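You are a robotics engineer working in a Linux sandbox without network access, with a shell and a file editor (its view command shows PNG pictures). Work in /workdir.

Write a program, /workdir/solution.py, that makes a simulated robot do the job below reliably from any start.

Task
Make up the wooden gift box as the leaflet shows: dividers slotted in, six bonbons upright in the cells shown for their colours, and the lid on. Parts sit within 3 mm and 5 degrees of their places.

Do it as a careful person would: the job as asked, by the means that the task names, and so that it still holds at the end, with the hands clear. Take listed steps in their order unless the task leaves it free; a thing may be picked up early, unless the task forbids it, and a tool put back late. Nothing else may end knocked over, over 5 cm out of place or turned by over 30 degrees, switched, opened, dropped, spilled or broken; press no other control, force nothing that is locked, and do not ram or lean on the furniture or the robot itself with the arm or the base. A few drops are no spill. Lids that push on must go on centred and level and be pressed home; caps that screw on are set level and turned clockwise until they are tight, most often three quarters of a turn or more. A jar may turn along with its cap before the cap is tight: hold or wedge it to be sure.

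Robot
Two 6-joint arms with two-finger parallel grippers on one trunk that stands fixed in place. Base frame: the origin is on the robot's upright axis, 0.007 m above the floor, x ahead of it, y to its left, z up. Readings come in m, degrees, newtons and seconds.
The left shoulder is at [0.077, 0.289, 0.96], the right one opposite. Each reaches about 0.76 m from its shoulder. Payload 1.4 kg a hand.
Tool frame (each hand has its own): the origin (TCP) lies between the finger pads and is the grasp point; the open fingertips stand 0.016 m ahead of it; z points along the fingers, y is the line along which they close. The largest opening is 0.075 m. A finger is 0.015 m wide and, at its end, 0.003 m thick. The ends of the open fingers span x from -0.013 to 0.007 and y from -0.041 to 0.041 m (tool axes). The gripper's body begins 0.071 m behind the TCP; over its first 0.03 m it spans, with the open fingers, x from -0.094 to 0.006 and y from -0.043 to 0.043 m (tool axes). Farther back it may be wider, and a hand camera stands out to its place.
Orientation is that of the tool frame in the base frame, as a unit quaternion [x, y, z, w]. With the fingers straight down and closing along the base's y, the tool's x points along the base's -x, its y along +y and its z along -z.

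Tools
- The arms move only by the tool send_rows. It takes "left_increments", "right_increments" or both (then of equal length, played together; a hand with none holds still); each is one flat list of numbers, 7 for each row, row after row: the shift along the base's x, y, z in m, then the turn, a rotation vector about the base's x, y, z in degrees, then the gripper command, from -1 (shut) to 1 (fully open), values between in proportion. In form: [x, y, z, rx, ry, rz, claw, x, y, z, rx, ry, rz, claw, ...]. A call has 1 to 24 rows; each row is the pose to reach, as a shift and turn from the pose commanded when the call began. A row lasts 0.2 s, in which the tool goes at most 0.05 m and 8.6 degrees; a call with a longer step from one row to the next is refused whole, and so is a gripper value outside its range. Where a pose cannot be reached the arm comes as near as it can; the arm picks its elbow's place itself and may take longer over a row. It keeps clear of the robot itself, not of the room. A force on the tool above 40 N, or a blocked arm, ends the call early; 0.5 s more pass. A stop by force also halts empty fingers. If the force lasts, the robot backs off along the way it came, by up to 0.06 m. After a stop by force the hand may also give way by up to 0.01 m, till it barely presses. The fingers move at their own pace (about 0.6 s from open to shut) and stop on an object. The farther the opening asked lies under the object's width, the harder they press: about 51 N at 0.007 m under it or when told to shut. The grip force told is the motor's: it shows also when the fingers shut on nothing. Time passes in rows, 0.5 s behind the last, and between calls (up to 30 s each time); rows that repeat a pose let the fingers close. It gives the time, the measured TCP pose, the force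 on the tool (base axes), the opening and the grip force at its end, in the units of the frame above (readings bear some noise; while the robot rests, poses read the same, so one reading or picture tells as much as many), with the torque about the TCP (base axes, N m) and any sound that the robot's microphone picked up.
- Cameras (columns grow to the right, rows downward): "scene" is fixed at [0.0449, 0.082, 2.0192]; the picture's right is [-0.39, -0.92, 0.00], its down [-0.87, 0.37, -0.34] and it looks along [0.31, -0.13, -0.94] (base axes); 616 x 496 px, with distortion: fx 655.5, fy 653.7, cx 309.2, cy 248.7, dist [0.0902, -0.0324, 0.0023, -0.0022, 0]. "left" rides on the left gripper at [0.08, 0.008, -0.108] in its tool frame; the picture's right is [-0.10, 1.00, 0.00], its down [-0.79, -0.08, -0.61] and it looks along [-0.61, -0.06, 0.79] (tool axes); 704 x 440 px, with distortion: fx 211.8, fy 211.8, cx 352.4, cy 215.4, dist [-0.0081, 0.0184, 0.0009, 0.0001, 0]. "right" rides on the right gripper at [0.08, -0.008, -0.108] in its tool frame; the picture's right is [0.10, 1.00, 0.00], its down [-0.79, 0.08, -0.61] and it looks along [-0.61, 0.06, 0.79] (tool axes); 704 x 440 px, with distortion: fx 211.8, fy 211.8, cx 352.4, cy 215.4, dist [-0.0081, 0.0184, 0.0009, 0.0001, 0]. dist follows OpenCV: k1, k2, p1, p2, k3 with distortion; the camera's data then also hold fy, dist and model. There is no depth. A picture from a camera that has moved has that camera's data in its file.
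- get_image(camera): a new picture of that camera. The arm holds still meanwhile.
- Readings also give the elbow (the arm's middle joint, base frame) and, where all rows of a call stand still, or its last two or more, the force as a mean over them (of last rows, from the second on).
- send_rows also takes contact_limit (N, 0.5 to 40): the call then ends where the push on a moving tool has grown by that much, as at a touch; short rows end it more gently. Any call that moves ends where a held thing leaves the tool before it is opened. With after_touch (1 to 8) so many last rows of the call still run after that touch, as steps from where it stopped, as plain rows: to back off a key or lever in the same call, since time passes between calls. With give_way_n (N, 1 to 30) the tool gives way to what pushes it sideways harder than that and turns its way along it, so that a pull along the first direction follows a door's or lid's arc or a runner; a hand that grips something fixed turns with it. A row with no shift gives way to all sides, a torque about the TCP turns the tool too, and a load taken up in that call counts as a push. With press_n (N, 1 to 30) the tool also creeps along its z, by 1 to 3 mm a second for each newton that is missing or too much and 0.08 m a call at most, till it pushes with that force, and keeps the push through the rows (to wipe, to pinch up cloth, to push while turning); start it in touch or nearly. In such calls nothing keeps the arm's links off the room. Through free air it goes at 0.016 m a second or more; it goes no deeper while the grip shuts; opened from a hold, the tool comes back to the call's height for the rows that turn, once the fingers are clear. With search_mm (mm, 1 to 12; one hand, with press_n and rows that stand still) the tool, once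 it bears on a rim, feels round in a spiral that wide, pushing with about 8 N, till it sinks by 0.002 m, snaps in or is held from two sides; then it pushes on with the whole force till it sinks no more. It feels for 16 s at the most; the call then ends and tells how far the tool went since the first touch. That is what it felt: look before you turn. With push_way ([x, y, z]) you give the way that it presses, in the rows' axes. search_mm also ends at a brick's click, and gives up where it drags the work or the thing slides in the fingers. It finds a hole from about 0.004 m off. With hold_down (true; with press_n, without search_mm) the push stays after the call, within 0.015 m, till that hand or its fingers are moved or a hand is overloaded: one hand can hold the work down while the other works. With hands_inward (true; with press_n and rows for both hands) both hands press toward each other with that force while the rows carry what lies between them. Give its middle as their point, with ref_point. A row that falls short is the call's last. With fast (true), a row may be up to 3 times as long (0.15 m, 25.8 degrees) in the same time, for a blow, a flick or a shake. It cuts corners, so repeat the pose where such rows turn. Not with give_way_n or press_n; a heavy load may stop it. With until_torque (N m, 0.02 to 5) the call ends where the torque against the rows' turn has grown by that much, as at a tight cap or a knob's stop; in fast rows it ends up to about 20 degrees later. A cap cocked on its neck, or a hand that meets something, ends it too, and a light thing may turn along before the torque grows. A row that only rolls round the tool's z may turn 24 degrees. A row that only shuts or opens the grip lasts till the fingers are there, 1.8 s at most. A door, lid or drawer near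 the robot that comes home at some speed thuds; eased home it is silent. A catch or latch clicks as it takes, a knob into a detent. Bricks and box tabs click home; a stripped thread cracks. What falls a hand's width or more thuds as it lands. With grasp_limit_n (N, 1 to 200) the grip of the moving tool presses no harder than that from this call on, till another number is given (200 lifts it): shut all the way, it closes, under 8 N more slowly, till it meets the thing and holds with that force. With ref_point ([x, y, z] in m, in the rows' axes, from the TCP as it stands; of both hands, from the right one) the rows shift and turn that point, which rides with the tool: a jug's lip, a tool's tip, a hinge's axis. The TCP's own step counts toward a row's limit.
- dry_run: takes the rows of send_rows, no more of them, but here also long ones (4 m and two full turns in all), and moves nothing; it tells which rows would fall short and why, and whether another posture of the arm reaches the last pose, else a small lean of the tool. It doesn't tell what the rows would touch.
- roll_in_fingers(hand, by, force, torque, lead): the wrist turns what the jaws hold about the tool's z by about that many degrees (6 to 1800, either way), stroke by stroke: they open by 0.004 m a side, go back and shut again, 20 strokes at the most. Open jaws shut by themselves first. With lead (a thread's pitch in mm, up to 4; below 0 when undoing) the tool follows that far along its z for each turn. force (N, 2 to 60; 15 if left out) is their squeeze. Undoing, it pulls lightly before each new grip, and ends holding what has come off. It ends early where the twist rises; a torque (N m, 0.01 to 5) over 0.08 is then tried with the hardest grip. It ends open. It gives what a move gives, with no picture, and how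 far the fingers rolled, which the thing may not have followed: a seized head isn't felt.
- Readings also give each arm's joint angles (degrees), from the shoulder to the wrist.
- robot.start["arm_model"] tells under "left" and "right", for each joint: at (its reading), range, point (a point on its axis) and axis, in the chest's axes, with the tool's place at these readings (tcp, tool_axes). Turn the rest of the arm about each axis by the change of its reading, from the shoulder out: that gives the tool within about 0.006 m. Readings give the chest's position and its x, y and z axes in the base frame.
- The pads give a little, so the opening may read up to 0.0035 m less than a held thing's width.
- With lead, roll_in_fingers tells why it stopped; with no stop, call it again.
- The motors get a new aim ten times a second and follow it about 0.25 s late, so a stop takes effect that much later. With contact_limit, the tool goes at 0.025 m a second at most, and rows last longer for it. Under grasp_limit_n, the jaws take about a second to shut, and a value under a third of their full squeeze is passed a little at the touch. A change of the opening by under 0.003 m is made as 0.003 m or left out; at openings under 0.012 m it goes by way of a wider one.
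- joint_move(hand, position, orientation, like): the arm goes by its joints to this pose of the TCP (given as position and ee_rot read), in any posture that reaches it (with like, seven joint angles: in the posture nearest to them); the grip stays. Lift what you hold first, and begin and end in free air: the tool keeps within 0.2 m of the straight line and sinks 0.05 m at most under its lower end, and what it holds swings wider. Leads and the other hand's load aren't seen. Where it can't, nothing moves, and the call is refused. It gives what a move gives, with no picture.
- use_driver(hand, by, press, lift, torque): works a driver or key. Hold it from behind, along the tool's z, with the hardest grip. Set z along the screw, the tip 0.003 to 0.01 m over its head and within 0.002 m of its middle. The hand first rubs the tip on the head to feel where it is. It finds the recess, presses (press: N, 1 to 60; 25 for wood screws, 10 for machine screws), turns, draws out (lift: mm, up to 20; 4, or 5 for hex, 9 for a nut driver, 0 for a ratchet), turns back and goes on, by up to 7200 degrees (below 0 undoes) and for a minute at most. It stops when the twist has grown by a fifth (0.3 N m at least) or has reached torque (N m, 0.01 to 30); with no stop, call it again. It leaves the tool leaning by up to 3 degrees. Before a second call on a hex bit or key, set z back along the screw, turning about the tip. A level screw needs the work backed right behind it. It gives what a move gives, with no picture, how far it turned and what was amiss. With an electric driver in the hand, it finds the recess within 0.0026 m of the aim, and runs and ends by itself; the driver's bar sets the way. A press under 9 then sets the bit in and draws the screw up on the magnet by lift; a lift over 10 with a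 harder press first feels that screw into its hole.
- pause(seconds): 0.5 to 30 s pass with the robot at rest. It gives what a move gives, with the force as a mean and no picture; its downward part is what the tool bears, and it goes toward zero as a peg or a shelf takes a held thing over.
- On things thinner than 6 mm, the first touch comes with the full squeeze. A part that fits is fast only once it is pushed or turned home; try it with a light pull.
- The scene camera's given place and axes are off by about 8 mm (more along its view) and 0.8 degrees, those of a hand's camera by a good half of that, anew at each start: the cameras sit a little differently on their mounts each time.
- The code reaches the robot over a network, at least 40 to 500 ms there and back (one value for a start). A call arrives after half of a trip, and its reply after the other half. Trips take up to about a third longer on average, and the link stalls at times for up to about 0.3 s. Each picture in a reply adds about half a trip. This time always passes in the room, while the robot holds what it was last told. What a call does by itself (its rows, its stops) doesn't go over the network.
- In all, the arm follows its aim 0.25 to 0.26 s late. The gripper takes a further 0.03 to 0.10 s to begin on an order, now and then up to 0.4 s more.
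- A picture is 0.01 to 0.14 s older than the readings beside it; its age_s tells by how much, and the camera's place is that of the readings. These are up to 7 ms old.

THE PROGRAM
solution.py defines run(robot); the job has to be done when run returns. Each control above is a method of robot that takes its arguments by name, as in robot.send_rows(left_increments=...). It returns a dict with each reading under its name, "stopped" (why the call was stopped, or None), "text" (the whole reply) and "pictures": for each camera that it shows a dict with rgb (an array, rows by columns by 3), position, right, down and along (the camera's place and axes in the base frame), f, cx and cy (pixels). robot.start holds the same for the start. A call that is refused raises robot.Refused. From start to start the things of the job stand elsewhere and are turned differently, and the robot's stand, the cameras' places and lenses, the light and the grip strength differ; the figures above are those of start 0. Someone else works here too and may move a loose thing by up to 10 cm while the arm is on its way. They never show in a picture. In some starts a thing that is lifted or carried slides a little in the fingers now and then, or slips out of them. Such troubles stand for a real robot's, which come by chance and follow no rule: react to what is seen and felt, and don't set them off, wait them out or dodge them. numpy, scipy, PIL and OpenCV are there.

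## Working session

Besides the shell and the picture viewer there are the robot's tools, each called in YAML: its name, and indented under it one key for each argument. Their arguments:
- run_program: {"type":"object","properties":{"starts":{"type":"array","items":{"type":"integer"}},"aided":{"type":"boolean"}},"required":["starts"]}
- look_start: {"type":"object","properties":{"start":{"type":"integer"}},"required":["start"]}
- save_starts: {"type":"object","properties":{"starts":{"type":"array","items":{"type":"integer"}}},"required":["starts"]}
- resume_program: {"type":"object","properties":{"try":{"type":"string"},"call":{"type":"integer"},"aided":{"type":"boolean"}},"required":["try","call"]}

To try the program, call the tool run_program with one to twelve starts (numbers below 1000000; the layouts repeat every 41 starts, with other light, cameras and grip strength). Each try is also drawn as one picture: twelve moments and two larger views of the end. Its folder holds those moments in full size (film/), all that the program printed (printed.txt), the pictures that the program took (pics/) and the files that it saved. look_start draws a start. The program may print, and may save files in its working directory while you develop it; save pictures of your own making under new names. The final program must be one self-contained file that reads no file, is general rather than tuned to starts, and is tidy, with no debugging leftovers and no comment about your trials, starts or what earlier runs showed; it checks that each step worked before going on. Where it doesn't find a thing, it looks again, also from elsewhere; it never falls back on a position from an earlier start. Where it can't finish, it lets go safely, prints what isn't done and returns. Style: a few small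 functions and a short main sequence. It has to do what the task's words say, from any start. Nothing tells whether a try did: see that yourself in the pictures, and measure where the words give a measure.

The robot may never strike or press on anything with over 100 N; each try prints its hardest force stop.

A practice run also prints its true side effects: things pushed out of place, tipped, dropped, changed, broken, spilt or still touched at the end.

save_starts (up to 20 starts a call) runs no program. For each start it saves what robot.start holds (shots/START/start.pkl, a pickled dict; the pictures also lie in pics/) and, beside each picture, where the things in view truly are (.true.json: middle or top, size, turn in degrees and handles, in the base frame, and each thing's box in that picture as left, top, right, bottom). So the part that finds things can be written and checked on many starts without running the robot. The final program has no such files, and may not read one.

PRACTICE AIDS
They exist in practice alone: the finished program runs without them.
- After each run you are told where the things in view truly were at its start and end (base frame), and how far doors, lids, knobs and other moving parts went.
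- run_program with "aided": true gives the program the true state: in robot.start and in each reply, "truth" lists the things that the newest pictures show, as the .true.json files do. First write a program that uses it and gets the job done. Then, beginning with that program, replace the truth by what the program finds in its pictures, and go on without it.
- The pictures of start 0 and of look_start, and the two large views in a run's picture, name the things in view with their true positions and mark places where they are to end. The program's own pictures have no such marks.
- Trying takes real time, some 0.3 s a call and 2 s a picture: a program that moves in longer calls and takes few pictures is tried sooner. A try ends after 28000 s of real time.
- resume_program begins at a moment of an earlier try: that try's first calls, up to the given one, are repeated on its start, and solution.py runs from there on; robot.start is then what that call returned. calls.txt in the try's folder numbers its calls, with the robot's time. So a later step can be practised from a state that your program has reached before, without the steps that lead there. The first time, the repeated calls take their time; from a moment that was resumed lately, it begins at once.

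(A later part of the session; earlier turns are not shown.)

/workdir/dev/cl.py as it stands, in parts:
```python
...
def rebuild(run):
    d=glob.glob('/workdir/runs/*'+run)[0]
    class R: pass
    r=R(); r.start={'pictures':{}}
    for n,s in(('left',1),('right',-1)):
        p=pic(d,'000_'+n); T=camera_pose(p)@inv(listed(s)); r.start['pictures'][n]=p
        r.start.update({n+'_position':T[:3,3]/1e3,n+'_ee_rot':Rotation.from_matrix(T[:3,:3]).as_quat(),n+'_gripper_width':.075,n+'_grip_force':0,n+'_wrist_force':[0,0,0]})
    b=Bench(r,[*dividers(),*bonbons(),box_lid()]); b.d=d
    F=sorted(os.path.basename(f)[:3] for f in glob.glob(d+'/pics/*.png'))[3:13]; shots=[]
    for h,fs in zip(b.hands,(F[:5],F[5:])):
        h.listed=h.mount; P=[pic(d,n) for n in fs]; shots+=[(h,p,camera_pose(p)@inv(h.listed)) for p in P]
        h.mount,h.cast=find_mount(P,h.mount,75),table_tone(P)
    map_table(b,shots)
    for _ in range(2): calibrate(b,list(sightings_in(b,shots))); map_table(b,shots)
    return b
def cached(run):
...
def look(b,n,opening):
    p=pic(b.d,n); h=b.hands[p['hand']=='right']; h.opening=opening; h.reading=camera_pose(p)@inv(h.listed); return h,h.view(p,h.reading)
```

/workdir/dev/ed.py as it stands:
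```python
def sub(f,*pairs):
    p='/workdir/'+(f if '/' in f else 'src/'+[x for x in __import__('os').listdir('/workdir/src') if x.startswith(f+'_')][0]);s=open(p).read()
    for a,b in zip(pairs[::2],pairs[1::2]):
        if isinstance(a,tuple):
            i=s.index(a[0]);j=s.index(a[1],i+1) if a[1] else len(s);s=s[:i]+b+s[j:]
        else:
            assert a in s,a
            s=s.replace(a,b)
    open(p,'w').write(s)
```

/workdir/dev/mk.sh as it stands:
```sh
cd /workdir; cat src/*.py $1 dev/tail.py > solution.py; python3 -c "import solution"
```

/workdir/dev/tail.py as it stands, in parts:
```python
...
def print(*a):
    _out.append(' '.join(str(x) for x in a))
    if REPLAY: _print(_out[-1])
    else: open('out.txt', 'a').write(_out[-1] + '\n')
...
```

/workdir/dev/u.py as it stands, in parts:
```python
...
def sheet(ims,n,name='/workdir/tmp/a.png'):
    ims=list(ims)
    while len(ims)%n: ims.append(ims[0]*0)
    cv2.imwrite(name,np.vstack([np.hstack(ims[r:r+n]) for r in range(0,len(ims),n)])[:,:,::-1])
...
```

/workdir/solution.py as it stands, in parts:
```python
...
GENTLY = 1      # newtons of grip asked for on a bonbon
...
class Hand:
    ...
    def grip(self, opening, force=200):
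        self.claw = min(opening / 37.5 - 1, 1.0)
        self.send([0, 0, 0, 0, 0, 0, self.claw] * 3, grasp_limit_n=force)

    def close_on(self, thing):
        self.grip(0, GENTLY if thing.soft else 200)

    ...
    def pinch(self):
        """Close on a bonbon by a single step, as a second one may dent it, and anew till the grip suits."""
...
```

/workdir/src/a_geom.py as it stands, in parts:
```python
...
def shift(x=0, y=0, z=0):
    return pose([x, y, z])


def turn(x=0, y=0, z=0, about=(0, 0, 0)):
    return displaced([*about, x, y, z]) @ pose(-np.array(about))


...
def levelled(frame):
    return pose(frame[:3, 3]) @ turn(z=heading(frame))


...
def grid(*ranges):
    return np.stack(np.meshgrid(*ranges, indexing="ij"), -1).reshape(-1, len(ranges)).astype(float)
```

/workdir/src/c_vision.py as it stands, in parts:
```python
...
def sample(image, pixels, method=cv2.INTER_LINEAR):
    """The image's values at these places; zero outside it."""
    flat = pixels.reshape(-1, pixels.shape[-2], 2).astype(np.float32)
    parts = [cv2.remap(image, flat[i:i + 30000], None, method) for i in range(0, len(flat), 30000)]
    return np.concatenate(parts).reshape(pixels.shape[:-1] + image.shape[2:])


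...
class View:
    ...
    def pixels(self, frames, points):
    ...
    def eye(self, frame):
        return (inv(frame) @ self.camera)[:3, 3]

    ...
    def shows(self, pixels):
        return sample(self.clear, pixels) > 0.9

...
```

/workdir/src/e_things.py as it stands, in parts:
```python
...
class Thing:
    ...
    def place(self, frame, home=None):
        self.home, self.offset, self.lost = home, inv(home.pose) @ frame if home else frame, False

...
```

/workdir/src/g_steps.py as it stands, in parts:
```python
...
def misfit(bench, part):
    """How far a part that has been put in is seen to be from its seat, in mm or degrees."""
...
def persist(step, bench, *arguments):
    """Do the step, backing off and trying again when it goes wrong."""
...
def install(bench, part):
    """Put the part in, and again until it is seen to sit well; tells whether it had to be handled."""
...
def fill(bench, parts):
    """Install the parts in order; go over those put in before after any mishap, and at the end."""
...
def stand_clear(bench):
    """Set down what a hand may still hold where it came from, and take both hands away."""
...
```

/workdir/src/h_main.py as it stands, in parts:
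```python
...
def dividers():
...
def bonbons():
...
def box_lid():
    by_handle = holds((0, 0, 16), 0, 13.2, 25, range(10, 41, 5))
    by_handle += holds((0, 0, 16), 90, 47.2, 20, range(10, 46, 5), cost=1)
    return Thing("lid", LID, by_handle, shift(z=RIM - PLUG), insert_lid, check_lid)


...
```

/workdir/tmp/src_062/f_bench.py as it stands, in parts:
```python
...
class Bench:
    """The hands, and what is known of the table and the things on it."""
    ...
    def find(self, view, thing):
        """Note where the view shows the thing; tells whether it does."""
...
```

run_program:
  starts: [209,297,298,296,334]
  aided: true

```text
start 209: the program ran to its end; ended at 1526 s after 940 calls; force stops 0; side effects: none; picture: runs/078_start209/film.png
truly, at the start (base frame, m): wooden gift box middle [0.562, -0.027, 0.75], turned 174.0 degrees; long divider middle [0.451, 0.264, 0.751], turned 6.0 degrees; short divider middle [0.455, 0.224, 0.751], turned 6.0 degrees; short divider middle [0.459, 0.184, 0.751], turned 6.0 degrees; brown bonbon middle [0.35, -0.123, 0.747], turned 86.0 degrees; purple bonbon middle [0.407, -0.127, 0.747], turned 86.0 degrees; green bonbon middle [0.403, -0.185, 0.747], turned 86.0 degrees; orange bonbon middle [0.465, -0.131, 0.747], turned 86.0 degrees; pink bonbon middle [0.461, -0.189, 0.747], turned 86.0 degrees; white bonbon middle [0.519, -0.193, 0.747], turned 86.0 degrees; gift box lid middle [0.61, 0.178, 0.744], turned -120.0 degrees; yellow bonbon middle [0.345, -0.181, 0.747], turned 86.0 degrees; bonbon dish middle [0.434, -0.158, 0.734], turned -94.0 degrees; blue bonbon middle [0.523, -0.136, 0.747], turned 86.0 degrees; slat rack middle [0.455, 0.224, 0.739], turned -84.0 degrees
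truly, at the end (base frame, m): wooden gift box middle [0.562, -0.027, 0.75], turned 174.0 degrees; long divider middle [0.451, 0.264, 0.751], turned 6.0 degrees; short divider middle [0.455, 0.224, 0.751], turned 6.0 degrees; short divider middle [0.459, 0.184, 0.751], turned 6.0 degrees; brown bonbon middle [0.352, -0.122, 0.747], turned 85.0 degrees; purple bonbon middle [0.409, -0.13, 0.747], turned 83.0 degrees; green bonbon middle [0.405, -0.184, 0.747], turned 86.0 degrees; orange bonbon middle [0.469, -0.132, 0.747], turned 85.0 degrees; pink bonbon middle [0.462, -0.187, 0.747], turned 86.0 degrees; white bonbon middle [0.523, -0.192, 0.747], turned 86.0 degrees; gift box lid middle [0.61, 0.178, 0.744], turned -120.0 degrees; bonbon dish middle [0.434, -0.158, 0.734], turned -94.0 degrees; yellow bonbon middle [0.345, -0.181, 0.747], turned 86.0 degrees; blue bonbon middle [0.523, -0.136, 0.747], turned 86.0 degrees; slat rack middle [0.455, 0.224, 0.739], turned -84.0 degrees
END calls 940 pics 102 t 1526.0 cpu 71

start 297: the program ran to its end; ended at 1416 s after 948 calls; force stops 0; side effects: none; picture: runs/078_start297/film.png
truly, at the start (base frame, m): wooden gift box middle [0.455, 0.096, 0.755], turned -180.0 degrees; long divider middle [0.475, 0.307, 0.756], turned 2.0 degrees; short divider middle [0.476, 0.267, 0.756], turned 2.0 degrees; short divider middle [0.478, 0.227, 0.756], turned 2.0 degrees; brown bonbon middle [0.382, -0.107, 0.752], turned 82.0 degrees; purple bonbon middle [0.439, -0.115, 0.752], turned 82.0 degrees; green bonbon middle [0.431, -0.173, 0.752], turned 82.0 degrees; orange bonbon middle [0.496, -0.123, 0.752], turned 82.0 degrees; pink bonbon middle [0.489, -0.181, 0.752], turned 82.0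 degrees; white bonbon middle [0.546, -0.189, 0.752], turned 82.0 degrees; gift box lid middle [0.605, 0.228, 0.75], turned -97.0 degrees; yellow bonbon middle [0.374, -0.165, 0.752], turned 82.0 degrees; slat rack middle [0.476, 0.267, 0.744], turned -88.0 degrees; bonbon dish middle [0.464, -0.148, 0.739], turned -98.0 degrees
truly, at the end (base frame, m): wooden gift box middle [0.455, 0.096, 0.755], turned -180.0 degrees; long divider middle [0.475, 0.307, 0.756], turned 2.0 degrees; short divider middle [0.476, 0.267, 0.756], turned 2.0 degrees; short divider middle [0.478, 0.227, 0.756], turned 2.0 degrees; brown bonbon middle [0.385, -0.11, 0.752], turned 82.0 degrees; purple bonbon middle [0.441, -0.118, 0.752], turned 82.0 degrees; green bonbon middle [0.436, -0.172, 0.752], turned 82.0 degrees; orange bonbon middle [0.498, -0.122, 0.752], turned 81.0 degrees; pink bonbon middle [0.489, -0.18, 0.752], turned 82.0 degrees; white bonbon middle [0.549, -0.191, 0.752], turned 81.0 degrees; gift box lid middle [0.605, 0.228, 0.75], turned -97.0 degrees; bonbon dish middle [0.464, -0.148, 0.739], turned -98.0 degrees; yellow bonbon middle [0.374, -0.165, 0.752], turned 82.0 degrees; blue bonbon middle [0.554, -0.131, 0.752], turned 82.0 degrees; slat rack middle [0.476, 0.267, 0.744], turned -88.0 degrees; gift box leaflet middle [0.764, 0.079, 0.868], turned -99.0 degrees
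END calls 948 pics 125 t 1415.7 cpu 67

start 298: the program ran to its end; ended at 1645 s after 818 calls; force stops 0; side effects: none; picture: runs/078_start298/film.png
truly, at the start (base frame, m): wooden gift box middle [0.669, -0.022, 0.754], turned 8.0 degrees; long divider middle [0.547, 0.15, 0.755], turned -28.0 degrees; short divider middle [0.528, 0.115, 0.755], turned -28.0 degrees; short divider middle [0.51, 0.079, 0.755], turned -28.0 degrees; brown bonbon middle [0.403, -0.236, 0.75], turned 96.0 degrees; purple bonbon middle [0.461, -0.23, 0.75], turned 96.0 degrees; green bonbon middle [0.467, -0.288, 0.75], turned 96.0 degrees; orange bonbon middle [0.519, -0.224, 0.75], turned 96.0 degrees; pink bonbon middle [0.525, -0.281, 0.75], turned 96.0 degrees; white bonbon middle [0.583, -0.275, 0.75], turned 96.0 degrees; gift box lid middle [0.493, -0.068, 0.748], turned -102.0 degrees; yellow bonbon middle [0.41, -0.294, 0.75], turned 96.0 degrees; slat rack middle [0.528, 0.115, 0.743], turned -118.0 degrees; bonbon dish middle [0.493, -0.256, 0.738], turned -84.0 degrees
truly, at the end (base frame, m): wooden gift box middle [0.669, -0.022, 0.754], turned 8.0 degrees; long divider middle [0.547, 0.15, 0.755], turned -28.0 degrees; short divider middle [0.528, 0.115, 0.755], turned -28.0 degrees; short divider middle [0.51, 0.079, 0.755], turned -28.0 degrees; brown bonbon middle [0.406, -0.235, 0.75], turned 97.0 degrees; purple bonbon middle [0.466, -0.227, 0.75], turned 98.0 degrees; green bonbon middle [0.468, -0.288, 0.75], turned 97.0 degrees; orange bonbon middle [0.52, -0.223, 0.75], turned 97.0 degrees; pink bonbon middle [0.527, -0.282, 0.75], turned 97.0 degrees; white bonbon middle [0.587, -0.272, 0.75], turned 97.0 degrees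; gift box lid middle [0.493, -0.068, 0.748], turned -102.0 degrees; bonbon dish middle [0.493, -0.256, 0.738], turned -84.0 degrees; yellow bonbon middle [0.41, -0.294, 0.75], turned 96.0 degrees; blue bonbon middle [0.576, -0.217, 0.75], turned 96.0 degrees; slat rack middle [0.528, 0.115, 0.743], turned -118.0 degrees
END calls 818 pics 99 t 1644.7 cpu 83

start 296: the program ran to its end; ended at 1481 s after 868 calls; force stops 0; side effects: none; picture: runs/078_start296/film.png
truly, at the start (base frame, m): wooden gift box middle [0.482, 0.089, 0.753], turned -174.0 degrees; long divider middle [0.338, 0.274, 0.754], turned -6.0 degrees; short divider middle [0.334, 0.235, 0.754], turned -6.0 degrees; short divider middle [0.33, 0.195, 0.754], turned -6.0 degrees; brown bonbon middle [0.382, -0.104, 0.749], turned 85.0 degrees; purple bonbon middle [0.44, -0.109, 0.749], turned 85.0 degrees; green bonbon middle [0.435, -0.167, 0.749], turned 85.0 degrees; orange bonbon middle [0.498, -0.114, 0.749], turned 85.0 degrees; pink bonbon middle [0.493, -0.172, 0.749], turned 85.0 degrees; white bonbon middle [0.55, -0.177, 0.749], turned 85.0 degrees; gift box lid middle [0.493, 0.281, 0.747], turned 91.0 degrees; slat rack middle [0.334, 0.235, 0.742], turned -96.0 degrees; yellow bonbon middle [0.377, -0.162, 0.749], turned 85.0 degrees; bonbon dish middle [0.466, -0.141, 0.737], turned -95.0 degrees; blue bonbon middle [0.555, -0.12, 0.749], turned 85.0 degrees
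truly, at the end (base frame, m): wooden gift box middle [0.482, 0.089, 0.753], turned -174.0 degrees; long divider middle [0.338, 0.274, 0.754], turned -6.0 degrees; short divider middle [0.334, 0.235, 0.754], turned -6.0 degrees; short divider middle [0.33, 0.195, 0.754], turned -6.0 degrees; brown bonbon middle [0.383, -0.104, 0.749], turned 83.0 degrees; purple bonbon middle [0.443, -0.106, 0.749], turned 82.0 degrees; green bonbon middle [0.437, -0.165, 0.749], turned 85.0 degrees; orange bonbon middle [0.501, -0.114, 0.749], turned 83.0 degrees; pink bonbon middle [0.496, -0.174, 0.749], turned 83.0 degrees; white bonbon middle [0.552, -0.175, 0.749], turned 85.0 degrees; gift box lid middle [0.493, 0.281, 0.747], turned 91.0 degrees; bonbon dish middle [0.466, -0.141, 0.737], turned -95.0 degrees; yellow bonbon middle [0.377, -0.162, 0.749], turned 85.0 degrees; blue bonbon middle [0.556, -0.12, 0.749], turned 85.0 degrees; slat rack middle [0.334, 0.235, 0.742], turned -96.0 degrees; gift box leaflet middle [0.764, 0.161, 0.865], turned -84.0 degrees
END calls 868 pics 100 t 1480.7 cpu 65

start 334: the program ran to its end; ended at 1432 s after 925 calls; force stops 0; side effects: none; picture: runs/078_start334/film.png
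truly, at the start (base frame, m): wooden gift box middle [0.384, 0.113, 0.763], turned 172.0 degrees; long divider middle [0.278, 0.37, 0.764], turned -11.0 degrees; short divider middle [0.27, 0.33, 0.764], turned -11.0 degrees; short divider middle [0.263, 0.291, 0.764], turned -11.0 degrees; brown bonbon middle [0.314, -0.033, 0.76], turned 94.0 degrees; purple bonbon middle [0.372, -0.03, 0.76], turned 94.0 degrees; green bonbon middle [0.375, -0.088, 0.76], turned 94.0 degrees; orange bonbon middle [0.43, -0.026, 0.76], turned 94.0 degrees; pink bonbon middle [0.433, -0.084, 0.76], turned 94.0 degrees; white bonbon middle [0.491, -0.08, 0.76], turned 94.0 degrees; gift box lid middle [0.5, 0.367, 0.758], turned 80.0 degrees; slat rack middle [0.27, 0.33, 0.752], turned -101.0 degrees; blue bonbon middle [0.488, -0.022, 0.76], turned 94.0 degrees; bonbon dish middle [0.402, -0.057, 0.747], turned -86.0 degrees; yellow bonbon middle [0.317, -0.091, 0.76], turned 94.0 degrees; gift box leaflet middle [0.739, 0.199, 0.876], turned -98.0 degrees
truly, at the end (base frame, m): wooden gift box middle [0.384, 0.113, 0.763], turned 172.0 degrees; long divider middle [0.278, 0.37, 0.764], turned -11.0 degrees; short divider middle [0.27, 0.33, 0.764], turned -11.0 degrees; short divider middle [0.263, 0.291, 0.764], turned -11.0 degrees; brown bonbon middle [0.315, -0.035, 0.76], turned 94.0 degrees; purple bonbon middle [0.373, -0.032, 0.76], turned 95.0 degrees; green bonbon middle [0.38, -0.089, 0.76], turned 95.0 degrees; orange bonbon middle [0.431, -0.027, 0.76], turned 95.0 degrees; pink bonbon middle [0.434, -0.086, 0.76], turned 95.0 degrees; white bonbon middle [0.491, -0.078, 0.76], turned 95.0 degrees; gift box lid middle [0.5, 0.367, 0.758], turned 80.0 degrees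; bonbon dish middle [0.403, -0.057, 0.747], turned -86.0 degrees; yellow bonbon middle [0.317, -0.091, 0.76], turned 94.0 degrees; blue bonbon middle [0.488, -0.023, 0.76], turned 94.0 degrees; slat rack middle [0.27, 0.33, 0.752], turned -101.0 degrees; gift box leaflet middle [0.739, 0.199, 0.876], turned -98.0 degrees
END calls 925 pics 97 t 1431.8 cpu 66
```

```bash
cd /workdir; grep -c BAD runs/078*/out.txt; python3 - <<'E'
import glob,numpy as np,collections
np.set_printoptions(precision=1,suppress=True,linewidth=200)
L=[(f[14:17],l.split()) for f in sorted(glob.glob('runs/078*/out.txt')) for l in open(f) if ' EXP' in l]
print(len(L))
S=[np.array([x.split('/') for x in l[6:]],float) for _,l in L]
print('rounds',sorted(collections.Counter(len(s)//2 for s in S).items()))
print('max',np.percentile([s[:,1].max() for s in S],[50,90,99,100]),'final F',np.percentile([s[-1,1] for s in S],[0,1,10,50,90,99,100]),'w',np.percentile([s[-1,0] for s in S],[0,1,10,50,90,100]))
for (f,l),s in zip(L,S):
    if s[:,1].max()>6 or len(s)>14 or abs(s[-1,0]-s[-2,0])>.5: print(f,' '.join(l[1:]))
E
```

```text
runs/078_start209/out.txt:0
runs/078_start296/out.txt:0
runs/078_start297/out.txt:0
runs/078_start298/out.txt:1
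runs/078_start334/out.txt:0
537
rounds [(1, 354), (2, 103), (3, 43), (4, 20), (5, 8), (6, 3), (7, 2), (8, 3), (9, 1)]
max [3.6 4.8 5.5 5.8] final F [1.2 1.6 2.2 3.1 4.  4.8 5. ] w [26.4 27.5 27.7 28.1 28.5 29. ]
209 pi 0 15 1 415 31.4/0.1 28.2/4.3 31.4/0.1 28.2/4.2 31.0/0.1 27.8/4.9 31.0/0.0 27.8/5.0 30.7/0.0 27.8/5.2 30.7/0.1 27.8/5.5 30.7/0.0 27.8/5.8 30.7/0.0 28.5/3.3 28.5/3.2
297 gr 1 30 2 103 31.7/0.0 28.8/0.4 31.9/0.0 28.2/1.4 31.0/0.1 28.4/1.0 31.2/0.0 28.4/0.8 31.5/0.1 28.6/0.0 31.7/0.1 28.6/0.6 31.7/0.1 27.9/1.6 31.0/0.1 28.2/1.5 31.2/0.0 27.7/2.8 27.7/2.6
297 wh 1 15 0 658 30.8/0.1 28.2/1.8 31.2/0.0 28.4/0.9 31.5/0.1 28.6/0.6 31.5/0.0 27.9/1.7 30.8/0.1 28.2/1.4 31.2/0.0 28.4/1.2 31.5/0.0 27.7/2.5 27.7/2.1
298 pu 0 25 0 718 31.0/0.0 27.9/4.3 31.0/0.0 27.9/5.1 31.0/0.1 27.9/4.8 30.7/0.1 27.9/5.6 30.7/0.1 27.9/5.6 30.7/0.0 27.6/5.4 30.7/0.1 27.6/5.6 30.7/0.1 28.2/3.6 28.2/3.0
334 br 1 30 2 237 31.7/0.1 28.7/0.8 31.7/0.0 29.0/0.5 32.0/0.0 28.4/1.8 31.4/0.0 28.7/1.4 31.7/0.0 28.7/1.5 31.7/0.0 29.0/0.8 32.0/0.1 28.4/2.4 28.4/1.8
334 br 1 20 1 314 31.4/0.0 28.4/0.0 31.4/0.0 27.4/0.1 30.4/0.1 27.4/0.1 30.4/0.1 27.4/0.1 30.4/0.0 27.4/0.1 30.4/0.0 26.7/1.5 29.7/0.0 27.1/1.2 30.0/0.1 26.4/2.5 26.4/2.7
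```

```bash
cd /workdir/dev && grep BAD ../runs/078*/out.txt; PYTHONPATH=. python3 - <<'E'
from ed import sub
sub('d',('    def close_on(self','    def release'),'')
sub('g','hand.close_on(bonbon)','hand.pinch()','hand.close_on(hand.held)','hand.grip(0, GENTLY if hand.held.soft else 200)')
E
cd ..; grep -n close_on src/*.py dev/x*.py dev/tail.py; cat src/*.py > solution.py; python3 -c "import solution"; awk 'length>115' solution.py; wc -l solution.py; cp solution.py tmp/sol_079.py
```

```text
../runs/078_start298/out.txt: BAD pink bonbon the pink bonbon is not where it was
1718 solution.py
```

run_program:
  starts: [344,345,346,347,348,349,350,351,352,353]

```text
start 344: the program ran to its end; ended at 839 s after 387 calls; force stops 0; side effects: none; picture: runs/079_start344/film.png
truly, at the start (base frame, m): wooden gift box middle [0.322, 0.149, 0.753], turned -138.0 degrees; long divider middle [0.229, 0.348, 0.754], turned 16.0 degrees; short divider middle [0.239, 0.309, 0.754], turned 16.0 degrees; short divider middle [0.25, 0.271, 0.754], turned 16.0 degrees; brown bonbon middle [0.311, -0.008, 0.749], turned 98.0 degrees; purple bonbon middle [0.368, 0.0, 0.749], turned 98.0 degrees; green bonbon middle [0.376, -0.057, 0.749], turned 98.0 degrees; orange bonbon middle [0.426, 0.008, 0.749], turned 98.0 degrees; pink bonbon middle [0.433, -0.05, 0.749], turned 98.0 degrees; white bonbon middle [0.491, -0.042, 0.749], turned 98.0 degrees; gift box lid middle [0.485, 0.333, 0.747], turned -104.0 degrees; slat rack middle [0.239, 0.309, 0.742], turned -74.0 degrees; blue bonbon middle [0.483, 0.015, 0.749], turned 98.0 degrees; yellow bonbon middle [0.318, -0.065, 0.749], turned 98.0 degrees; bonbon dish middle [0.401, -0.025, 0.737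], turned -82.0 degrees; gift box leaflet middle [0.704, 0.177, 0.866], turned -86.0 degrees
truly, at the end (base frame, m): wooden gift box middle [0.317, 0.15, 0.753], turned -138.0 degrees; gift box lid middle [0.317, 0.149, 0.781], turned -138.0 degrees; slat rack middle [0.24, 0.309, 0.742], turned -73.0 degrees; yellow bonbon middle [0.318, -0.065, 0.749], turned 98.0 degrees; price rail middle [0.52, 0.728, 0.759], turned 5.0 degrees
Trying again: the pink bonbon is not where it was
Done. Seen off their places by: long divider 0.0, short divider 0.3, short divider 0.6, green bonbon 0.6, brown bonbon 0.4, pink bonbon 0.4, orange bonbon 1.0, white bonbon 1.3, purple bonbon 0.3, lid 0.3

start 345: the program ran to its end; ended at 930 s after 369 calls; force stops 0; side effects: none; picture: runs/079_start345/film.png
truly, at the start (base frame, m): wooden gift box middle [0.434, 0.017, 0.757], turned 86.0 degrees; long divider middle [0.403, 0.206, 0.758], turned -17.0 degrees; short divider middle [0.391, 0.168, 0.758], turned -17.0 degrees; short divider middle [0.379, 0.13, 0.758], turned -17.0 degrees; brown bonbon middle [0.45, -0.184, 0.753], turned 90.0 degrees; purple bonbon middle [0.508, -0.184, 0.753], turned 90.0 degrees; green bonbon middle [0.508, -0.242, 0.753], turned 90.0 degrees; orange bonbon middle [0.566, -0.184, 0.753], turned 90.0 degrees; pink bonbon middle [0.566, -0.242, 0.753], turned 90.0 degrees; white bonbon middle [0.624, -0.242, 0.753], turned 90.0 degrees; gift box lid middle [0.6, 0.214, 0.751], turned 174.0 degrees; yellow bonbon middle [0.45, -0.242, 0.753], turned 90.0 degrees; slat rack middle [0.391, 0.168, 0.746], turned -107.0 degrees; bonbon dish middle [0.537, -0.213, 0.741], turned -90.0 degrees
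truly, at the end (base frame, m): wooden gift box middle [0.425, 0.031, 0.757], turned 87.0 degrees; gift box lid middle [0.426, 0.031, 0.785], turned 87.0 degrees; yellow bonbon middle [0.45, -0.242, 0.753], turned 90.0 degrees; slat rack middle [0.391, 0.169, 0.746], turned -108.0 degrees; bonbon dish middle [0.537, -0.213, 0.741], turned -90.0 degrees; blue bonbon middle [0.624, -0.184, 0.753], turned 90.0 degrees
Done. Seen off their places by: long divider 0.0, short divider 0.3, short divider 0.3, green bonbon 0.2, brown bonbon 0.4, pink bonbon 0.2, orange bonbon 2.0, white bonbon 1.4, purple bonbon 1.0, lid 1.4

start 346: the program ran to its end; ended at 1133 s after 525 calls; force stops 0; side effects: none; picture: runs/079_start346/film.png
truly, at the start (base frame, m): wooden gift box middle [0.614, 0.002, 0.755], turned 139.0 degrees; long divider middle [0.415, 0.164, 0.756], turned -22.0 degrees; short divider middle [0.4, 0.127, 0.756], turned -22.0 degrees; short divider middle [0.385, 0.09, 0.756], turned -22.0 degrees; brown bonbon middle [0.44, -0.156, 0.751], turned 92.0 degrees; purple bonbon middle [0.498, -0.155, 0.751], turned 92.0 degrees; green bonbon middle [0.499, -0.213, 0.751], turned 92.0 degrees; orange bonbon middle [0.556, -0.153, 0.751], turned 92.0 degrees; pink bonbon middle [0.557, -0.211, 0.751], turned 92.0 degrees; white bonbon middle [0.615, -0.209, 0.751], turned 92.0 degrees; gift box lid middle [0.564, 0.214, 0.749], turned 71.0 degrees; slat rack middle [0.4, 0.127, 0.744], turned -112.0 degrees; yellow bonbon middle [0.441, -0.214, 0.751], turned 92.0 degrees; bonbon dish middle [0.528, -0.183, 0.739], turned -88.0 degrees; blue bonbon middle [0.614, -0.151, 0.751], turned 92.0 degrees
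truly, at the end (base frame, m): wooden gift box middle [0.424, -0.023, 0.755], turned -163.0 degrees; gift box lid middle [0.424, -0.024, 0.783], turned 17.0 degrees; yellow bonbon middle [0.441, -0.214, 0.751], turned 92.0 degrees; bonbon dish middle [0.528, -0.183, 0.739], turned -88.0 degrees; slat rack middle [0.4, 0.128, 0.744], turned -112.0 degrees; price rail middle [0.638, 0.6, 0.761], turned 6.0 degrees; blue bonbon middle [0.614, -0.151, 0.751], turned 92.0 degrees; cross brace middle [0.633, 0.646, 0.767], turned 6.0 degrees
Trying again: the box is not where it was
Done. Seen off their places by: long divider 0.3, short divider 1.8, short divider 0.3, green bonbon 1.0, brown bonbon 0.4, pink bonbon 0.9, orange bonbon 1.7, white bonbon 1.2, purple bonbon 1.7, lid 0.3

start 347: the program ran to its end; ended at 966 s after 432 calls; force stops 0; side effects: none; picture: runs/079_start347/film.png
truly, at the start (base frame, m): wooden gift box middle [0.491, 0.077, 0.751], turned 168.0 degrees; long divider middle [0.432, 0.345, 0.752], turned 16.0 degrees; short divider middle [0.443, 0.307, 0.752], turned 16.0 degrees; short divider middle [0.454, 0.268, 0.752], turned 16.0 degrees; brown bonbon middle [0.43, -0.052, 0.747], turned 89.0 degrees; purple bonbon middle [0.488, -0.053, 0.747], turned 89.0 degrees; green bonbon middle [0.487, -0.111, 0.747], turned 89.0 degrees; orange bonbon middle [0.546, -0.054, 0.747], turned 89.0 degrees; pink bonbon middle [0.545, -0.112, 0.747], turned 89.0 degrees; white bonbon middle [0.603, -0.114, 0.747], turned 89.0 degrees; gift box lid middle [0.603, 0.3, 0.745], turned -128.0 degrees; slat rack middle [0.443, 0.307, 0.74], turned -74.0 degrees; yellow bonbon middle [0.429, -0.11, 0.747], turned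 89.0 degrees
truly, at the end (base frame, m): wooden gift box middle [0.354, 0.101, 0.751], turned 91.0 degrees; gift box lid middle [0.354, 0.101, 0.779], turned 92.0 degrees; slat rack middle [0.443, 0.307, 0.74], turned -74.0 degrees; yellow bonbon middle [0.429, -0.11, 0.747], turned 89.0 degrees
Done. Seen off their places by: long divider 0.0, short divider 0.6, short divider 0.0, green bonbon 0.6, brown bonbon 0.6, pink bonbon 1.2, orange bonbon 0.8, white bonbon 1.4, purple bonbon 2.1, lid 0.2

start 348: the program ran to its end; ended at 909 s after 347 calls; force stops 0; side effects: none; picture: runs/079_start348/film.png
truly, at the start (base frame, m): wooden gift box middle [0.475, 0.004, 0.761], turned 104.0 degrees; long divider middle [0.372, 0.235, 0.762], turned -3.0 degrees; short divider middle [0.37, 0.195, 0.762], turned -3.0 degrees; short divider middle [0.368, 0.155, 0.762], turned -3.0 degrees; brown bonbon middle [0.289, -0.163, 0.757], turned 98.0 degrees; purple bonbon middle [0.347, -0.155, 0.757], turned 98.0 degrees; green bonbon middle [0.355, -0.212, 0.757], turned 98.0 degrees; orange bonbon middle [0.404, -0.147, 0.757], turned 98.0 degrees; pink bonbon middle [0.412, -0.204, 0.757], turned 98.0 degrees; white bonbon middle [0.47, -0.196, 0.757], turned 98.0 degrees; gift box lid middle [0.512, 0.187, 0.755], turned -100.0 degrees; slat rack middle [0.37, 0.195, 0.75], turned -93.0 degrees; yellow bonbon middle [0.297, -0.22, 0.757], turned 98.0 degrees; bonbon dish middle [0.379, -0.18, 0.745], turned -82.0 degrees; blue bonbon middle [0.461, -0.139, 0.757], turned 98.0 degrees; gift box leaflet middle [0.738, 0.072, 0.873], turned -87.0 degrees
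truly, at the end (base frame, m): wooden gift box middle [0.463, 0.01, 0.761], turned 106.0 degrees; gift box lid middle [0.464, 0.01, 0.788], turned 106.0 degrees; yellow bonbon middle [0.297, -0.22, 0.757], turned 98.0 degrees; slat rack middle [0.37, 0.195, 0.75], turned -93.0 degrees; bonbon dish middle [0.379, -0.18, 0.745], turned -82.0 degrees; blue bonbon middle [0.461, -0.139, 0.757], turned 98.0 degrees; price rail middle [0.656, 0.547, 0.767], turned -4.0 degrees; cross brace middle [0.659, 0.593, 0.772], turned -4.0 degrees
Trying again: the lid is not where it was
Done. Seen off their places by: long divider 0.0, short divider 0.3, short divider 0.3, green bonbon 0.9, brown bonbon 0.4, pink bonbon 1.4, orange bonbon 1.3, white bonbon 0.5, purple bonbon 1.4, lid 0.5

start 349: the program ran to its end; ended at 743 s after 355 calls; force stops 0; side effects: none; picture: runs/079_start349/film.png
truly, at the start (base frame, m): wooden gift box middle [0.372, 0.094, 0.765], turned 37.0 degrees; long divider middle [0.317, 0.327, 0.766], turned 3.0 degrees; short divider middle [0.319, 0.287, 0.766], turned 3.0 degrees; short divider middle [0.322, 0.247, 0.766], turned 3.0 degrees; brown bonbon middle [0.235, -0.054, 0.761], turned 90.0 degrees; purple bonbon middle [0.293, -0.055, 0.761], turned 90.0 degrees; green bonbon middle [0.292, -0.113, 0.761], turned 90.0 degrees; orange bonbon middle [0.351, -0.055, 0.761], turned 90.0 degrees; pink bonbon middle [0.35, -0.113, 0.761], turned 90.0 degrees; white bonbon middle [0.408, -0.113, 0.761], turned 90.0 degrees; gift box lid middle [0.5, 0.276, 0.759], turned -90.0 degrees; slat rack middle [0.319, 0.287, 0.754], turned -87.0 degrees; yellow bonbon middle [0.234, -0.112, 0.761], turned 90.0 degrees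; bonbon dish middle [0.322, -0.084, 0.749], turned -90.0 degrees; blue bonbon middle [0.409, -0.055, 0.761], turned 90.0 degrees
truly, at the end (base frame, m): wooden gift box middle [0.361, 0.096, 0.765], turned 35.0 degrees; gift box lid middle [0.361, 0.095, 0.792], turned 35.0 degrees; slat rack middle [0.319, 0.287, 0.754], turned -87.0 degrees; yellow bonbon middle [0.234, -0.112, 0.761], turned 90.0 degrees; bonbon dish middle [0.322, -0.084, 0.749], turned -90.0 degrees; blue bonbon middle [0.409, -0.055, 0.761], turned 90.0 degrees
Done. Seen off their places by: long divider 0.3, short divider 0.0, short divider 0.6, green bonbon 0.6, brown bonbon 1.5, pink bonbon 0.8, orange bonbon 0.5, white bonbon 1.6, purple bonbon 1.1, lid 0.6

start 350: the program ran to its end; ended at 879 s after 370 calls; force stops 0; side effects: none; picture: runs/079_start350/film.png
truly, at the start (base frame, m): wooden gift box middle [0.462, -0.053, 0.756], turned 89.0 degrees; long divider middle [0.427, 0.164, 0.757], turned 0.0 degrees; short divider middle [0.428, 0.124, 0.757], turned 0.0 degrees; short divider middle [0.428, 0.084, 0.757], turned 0.0 degrees; brown bonbon middle [0.409, -0.187, 0.753], turned 86.0 degrees; purple bonbon middle [0.466, -0.191, 0.753], turned 86.0 degrees; green bonbon middle [0.463, -0.249, 0.753], turned 86.0 degrees; orange bonbon middle [0.524, -0.195, 0.753], turned 86.0 degrees; pink bonbon middle [0.521, -0.253, 0.753], turned 86.0 degrees; white bonbon middle [0.578, -0.256, 0.753], turned 86.0 degrees; gift box lid middle [0.647, 0.104, 0.751], turned -109.0 degrees; yellow bonbon middle [0.405, -0.245, 0.753], turned 86.0 degrees; bonbon dish middle [0.493, -0.222, 0.74], turned -94.0 degrees; blue bonbon middle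 [0.582, -0.199, 0.753], turned 86.0 degrees; slat rack middle [0.428, 0.124, 0.745], turned -90.0 degrees
truly, at the end (base frame, m): wooden gift box middle [0.459, -0.046, 0.756], turned 89.0 degrees; gift box lid middle [0.46, -0.046, 0.784], turned -91.0 degrees; yellow bonbon middle [0.405, -0.245, 0.753], turned 86.0 degrees; bonbon dish middle [0.493, -0.222, 0.74], turned -94.0 degrees; slat rack middle [0.428, 0.123, 0.745], turned -90.0 degrees; blue bonbon middle [0.582, -0.199, 0.753], turned 86.0 degrees
Done. Seen off their places by: long divider 0.0, short divider 0.3, short divider 0.6, green bonbon 0.8, brown bonbon 0.6, pink bonbon 0.5, orange bonbon 0.8, white bonbon 0.5, purple bonbon 2.0, lid 0.5

start 351: the program ran to its end; ended at 1198 s after 464 calls; force stops 0; side effects: none; picture: runs/079_start351/film.png
truly, at the start (base frame, m): wooden gift box middle [0.307, 0.037, 0.752], turned 96.0 degrees; long divider middle [0.309, 0.276, 0.753], turned 4.0 degrees; short divider middle [0.312, 0.236, 0.753], turned 4.0 degrees; short divider middle [0.314, 0.197, 0.753], turned 4.0 degrees; brown bonbon middle [0.363, -0.125, 0.748], turned 97.0 degrees; purple bonbon middle [0.42, -0.118, 0.748], turned 97.0 degrees; green bonbon middle [0.427, -0.175, 0.748], turned 97.0 degrees; orange bonbon middle [0.478, -0.111, 0.748], turned 97.0 degrees; pink bonbon middle [0.485, -0.168, 0.748], turned 97.0 degrees; white bonbon middle [0.542, -0.161, 0.748], turned 97.0 degrees; gift box lid middle [0.495, 0.096, 0.746], turned -97.0 degrees; yellow bonbon middle [0.37, -0.182, 0.748], turned 97.0 degrees; bonbon dish middle [0.452, -0.143, 0.736], turned -83.0 degrees; slat rack middle [0.312, 0.236, 0.741], turned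 -86.0 degrees; blue bonbon middle [0.535, -0.104, 0.748], turned 97.0 degrees
truly, at the end (base frame, m): wooden gift box middle [0.298, 0.042, 0.752], turned 97.0 degrees; gift box lid middle [0.298, 0.042, 0.779], turned -82.0 degrees; slat rack middle [0.312, 0.238, 0.741], turned -86.0 degrees; yellow bonbon middle [0.37, -0.182, 0.748], turned 97.0 degrees; bonbon dish middle [0.452, -0.143, 0.736], turned -83.0 degrees; price rail middle [0.58, 0.628, 0.758], turned 3.0 degrees; cross brace middle [0.577, 0.674, 0.763], turned 3.0 degrees; blue bonbon middle [0.535, -0.104, 0.748], turned 97.0 degrees; header sign middle [0.575, 0.72, 0.777], turned 3.0 degrees
Trying again: the right hand was stopped: stopped in row 9 (right hand): the held thing left the tool; the commanded pose is now the measured one
Done. Seen off their places by: long divider 0.3, short divider 0.0, short divider 0.3, green bonbon 0.9, brown bonbon 1.7, pink bonbon 1.6, orange bonbon 0.2, white bonbon 1.0, purple bonbon 0.7, lid 0.3

start 352: the program ran to its end; ended at 1174 s after 546 calls; force stops 0; side effects: none; picture: runs/079_start352/film.png
truly, at the start (base frame, m): wooden gift box middle [0.501, 0.01, 0.753], turned 69.0 degrees; long divider middle [0.471, 0.229, 0.754], turned -15.0 degrees; short divider middle [0.46, 0.19, 0.754], turned -15.0 degrees; short divider middle [0.45, 0.152, 0.754], turned -15.0 degrees; brown bonbon middle [0.413, -0.168, 0.749], turned 94.0 degrees; purple bonbon middle [0.471, -0.164, 0.749], turned 94.0 degrees; green bonbon middle [0.475, -0.221, 0.749], turned 94.0 degrees; orange bonbon middle [0.529, -0.16, 0.749], turned 94.0 degrees; pink bonbon middle [0.533, -0.217, 0.749], turned 94.0 degrees;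 white bonbon middle [0.59, -0.213, 0.749], turned 94.0 degrees; gift box lid middle [0.649, 0.111, 0.747], turned 83.0 degrees; yellow bonbon middle [0.417, -0.225, 0.749], turned 94.0 degrees; slat rack middle [0.46, 0.19, 0.742], turned -105.0 degrees; bonbon dish middle [0.502, -0.191, 0.737], turned -86.0 degrees
truly, at the end (base frame, m): wooden gift box middle [0.499, 0.021, 0.753], turned 70.0 degrees; gift box lid middle [0.5, 0.022, 0.781], turned 70.0 degrees; yellow bonbon middle [0.417, -0.225, 0.749], turned 94.0 degrees; slat rack middle [0.46, 0.19, 0.742], turned -105.0 degrees; bonbon dish middle [0.502, -0.191, 0.737], turned -86.0 degrees; blue bonbon middle [0.587, -0.156, 0.749], turned 94.0 degrees
Trying again: the long divider has missed its groove
Trying again: the right hand was stopped: stopped in row 8 (right hand): the held thing left the tool; the commanded pose is now the measured one
Trying again: the left hand was stopped: stopped in row 7 (left hand): the held thing left the tool; the commanded pose is now the measured one
Done. Seen off their places by: long divider 0.6, short divider 0.6, short divider 1.5, green bonbon 1.2, brown bonbon 2.1, pink bonbon 0.8, orange bonbon 1.6, white bonbon 1.5, purple bonbon 1.2, lid 0.2

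start 353: the program ran to its end; ended at 1141 s after 449 calls; force stops 0; side effects: none; picture: runs/079_start353/film.png
truly, at the start (base frame, m): wooden gift box middle [0.558, 0.009, 0.761], turned -7.0 degrees; long divider middle [0.34, 0.176, 0.762], turned -19.0 degrees; short divider middle [0.327, 0.138, 0.762], turned -19.0 degrees; short divider middle [0.314, 0.1, 0.762], turned -19.0 degrees; brown bonbon middle [0.418, -0.139, 0.757], turned 84.0 degrees; purple bonbon middle [0.476, -0.145, 0.757], turned 84.0 degrees; green bonbon middle [0.47, -0.202, 0.757], turned 84.0 degrees; orange bonbon middle [0.534, -0.15, 0.757], turned 84.0 degrees; pink bonbon middle [0.528, -0.208, 0.757], turned 84.0 degrees; white bonbon middle [0.586, -0.214, 0.757], turned 84.0 degrees; gift box lid middle [0.567, 0.193, 0.755], turned -91.0 degrees; slat rack middle [0.327, 0.138, 0.75], turned -109.0 degrees; yellow bonbon middle [0.412, -0.197, 0.757], turned 84.0 degrees; bonbon dish middle [0.502, -0.176, 0.745], turned -96.0 degrees
truly, at the end (base frame, m): wooden gift box middle [0.446, 0.008, 0.761], turned -14.0 degrees; gift box lid middle [0.445, 0.008, 0.788], turned -14.0 degrees; yellow bonbon middle [0.412, -0.197, 0.757], turned 84.0 degrees; slat rack middle [0.327, 0.137, 0.75], turned -108.0 degrees; bonbon dish middle [0.502, -0.176, 0.745], turned -96.0 degrees; price rail middle [0.657, 0.571, 0.767], turned 1.0 degrees; blue bonbon middle [0.591, -0.156, 0.757], turned 84.0 degrees; cross brace middle [0.656, 0.617, 0.772], turned 1.0 degrees
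Done. Seen off their places by: long divider 0.3, short divider 0.9, short divider 0.6, green bonbon 1.9, brown bonbon 1.4, pink bonbon 1.6, orange bonbon 0.6, white bonbon 2.2, purple bonbon 1.6, lid 0.6
```

```bash
cd /workdir/dev && cat > t173.py <<'E'
"""the open box, drawn from above, out of the last hand picture that shows all of it before the lid is taken"""
from cl import *
import re
ims=[]
for run in sys.argv[1:]:
    run,x,y,a=run.split(','); b=cached(run)
    F=sorted((os.path.basename(f)[:-4] for f in glob.glob(b.d+'/pics/*.png')),key=lambda s:int(s.split('_')[0]))
    best=None
    for n in F[-19:-6]:
        h,v=look(b,n,31); g=shift(float(x),float(y),b.table)@turn(z=float(a))
        P=grid(range(-66,67,12),range(-44,45,11),[23]); s=v.shows(v.pixels(g,P)).mean(); e=v.eye(g)
        sc=s-norm(e[:2])/e[2]
        if best is None or sc>best[0]: best=sc,n,g
    _,n,g=best; h,v=look(b,n,31); b.box.place(g); ok=b.find(v,b.box)
    P=grid(np.arange(56,-56,-.4),np.arange(-78,78,.4),[23])[:,[1,0,2]].reshape(280,390,3)
    im=sample(v.picture['rgb'],v.pixels(b.box.pose,P)); im=np.uint8(255*(im/255)**.75)
    cv2.putText(im,f'{run[-3:]} {n} {ok}',(3,14),0,.5,(255,255,0),2); ims.append(im)
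sheet(ims,4)
E
timeout 570 python3 t173.py 079_start344,317,150,-138 079_start345,425,31,87 079_start346,424,-23,-163 079_start347,354,101,91 079_start348,463,10,106 079_start349,361,96,35 079_start350,459,-46,89 079_start351,298,42,97 079_start352,499,21,70 079_start353,446,8,-14
```

```text
(no output)
```

View /workdir/tmp/a.png

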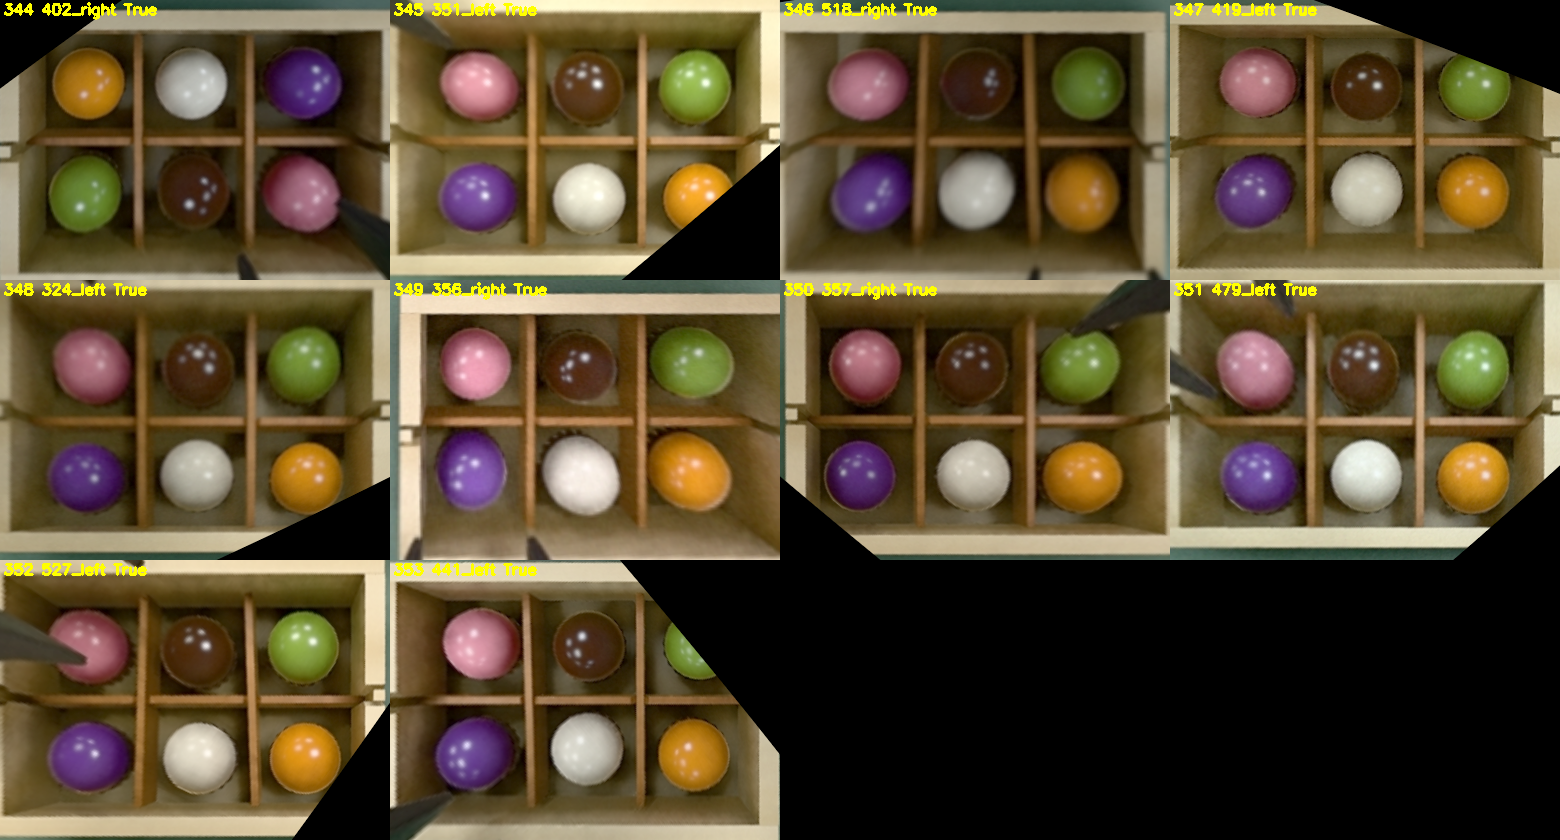

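View /workdir/runs/079_start352/film.png

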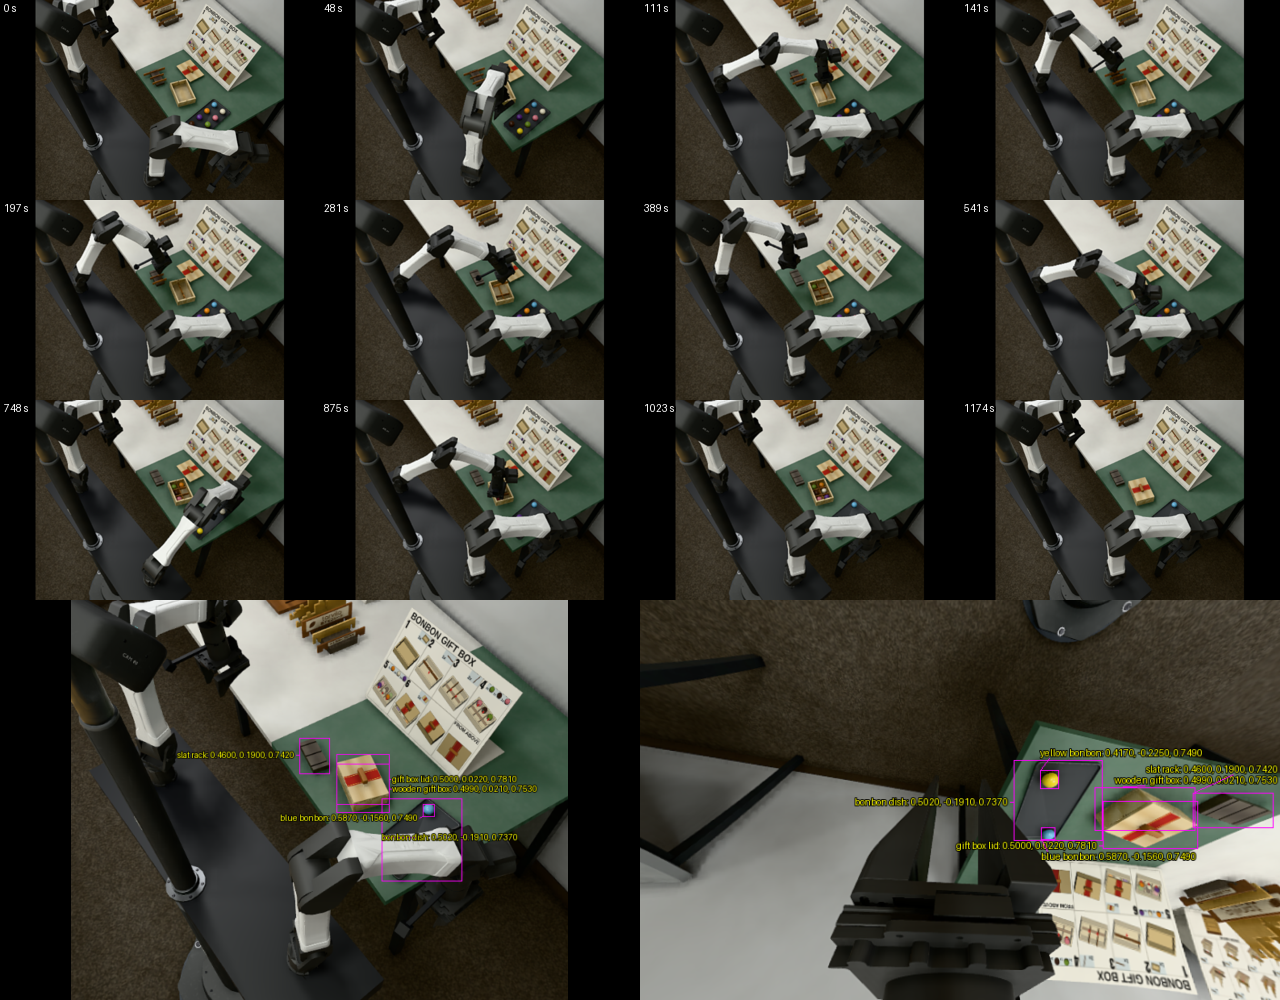

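```bash
cd /workdir && cat > dev/x15.py <<'E'


def run(robot):
    contents, lid = [*dividers(), *bonbons()], box_lid()
    bench = Bench(robot, contents + [lid])
    try:
        persist(survey, bench)
        persist(make_room, bench)
        fill(bench, contents)
        print(' LIDDING')
        install(bench, lid)
        print("Done. ", ", ".join(f"{p.error:.1f}" for p in bench.parts))
        hand = lid.plan.hand
        home = levelled(hand.taken_at @ inv(lid.plan.hold.tool)); home[2, 3] = bench.table
        persist(carry, bench, lid, home)
        print(' UNLIDDED')
        print("After.", ", ".join(f"{misfit(bench, p):.1f}" for p in contents))
    except (Trouble, Impossible) as reason:
        print(f"Stopping, as {reason}. Not in place:", ", ".join(p.name for p in bench.parts if not p.done))
    stand_clear(bench)
E
sh dev/mk.sh dev/x15.py
cd dev; cat > t174.py <<'E'
from u import *
ims=[]
for s in (344,347,350,353):
    d=f'/workdir/runs/079_start{s}'; best=None
    for f in glob.glob(d+'/pics/*.png'):
        if 'scene' in f: continue
        im=cv2.imread(f); w=(im[200:].min(2)>150).mean()+3*((im[200:,:,2].astype(int)-im[200:,:,1])>70).mean()
        if best is None or w>best[0]: best=w,f
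    im=cv2.imread(d+'/pics/000_scene.png')[...,::-1]
    ims.append(cv2.resize(im[:280,300:616],None,fx=2,fy=2,interpolation=cv2.INTER_CUBIC))
sheet(ims,2)
E
ls ../tmp/*leaf* 2>/dev/null; grep -l -i leaflet *.py | head; python3 t174.py
```

```text
../tmp/leaf.py
t103.py
t104.py
t105.py
t113.py
t118.py
t24.py
t39.py
t43.py
t60.py
t74.py
```

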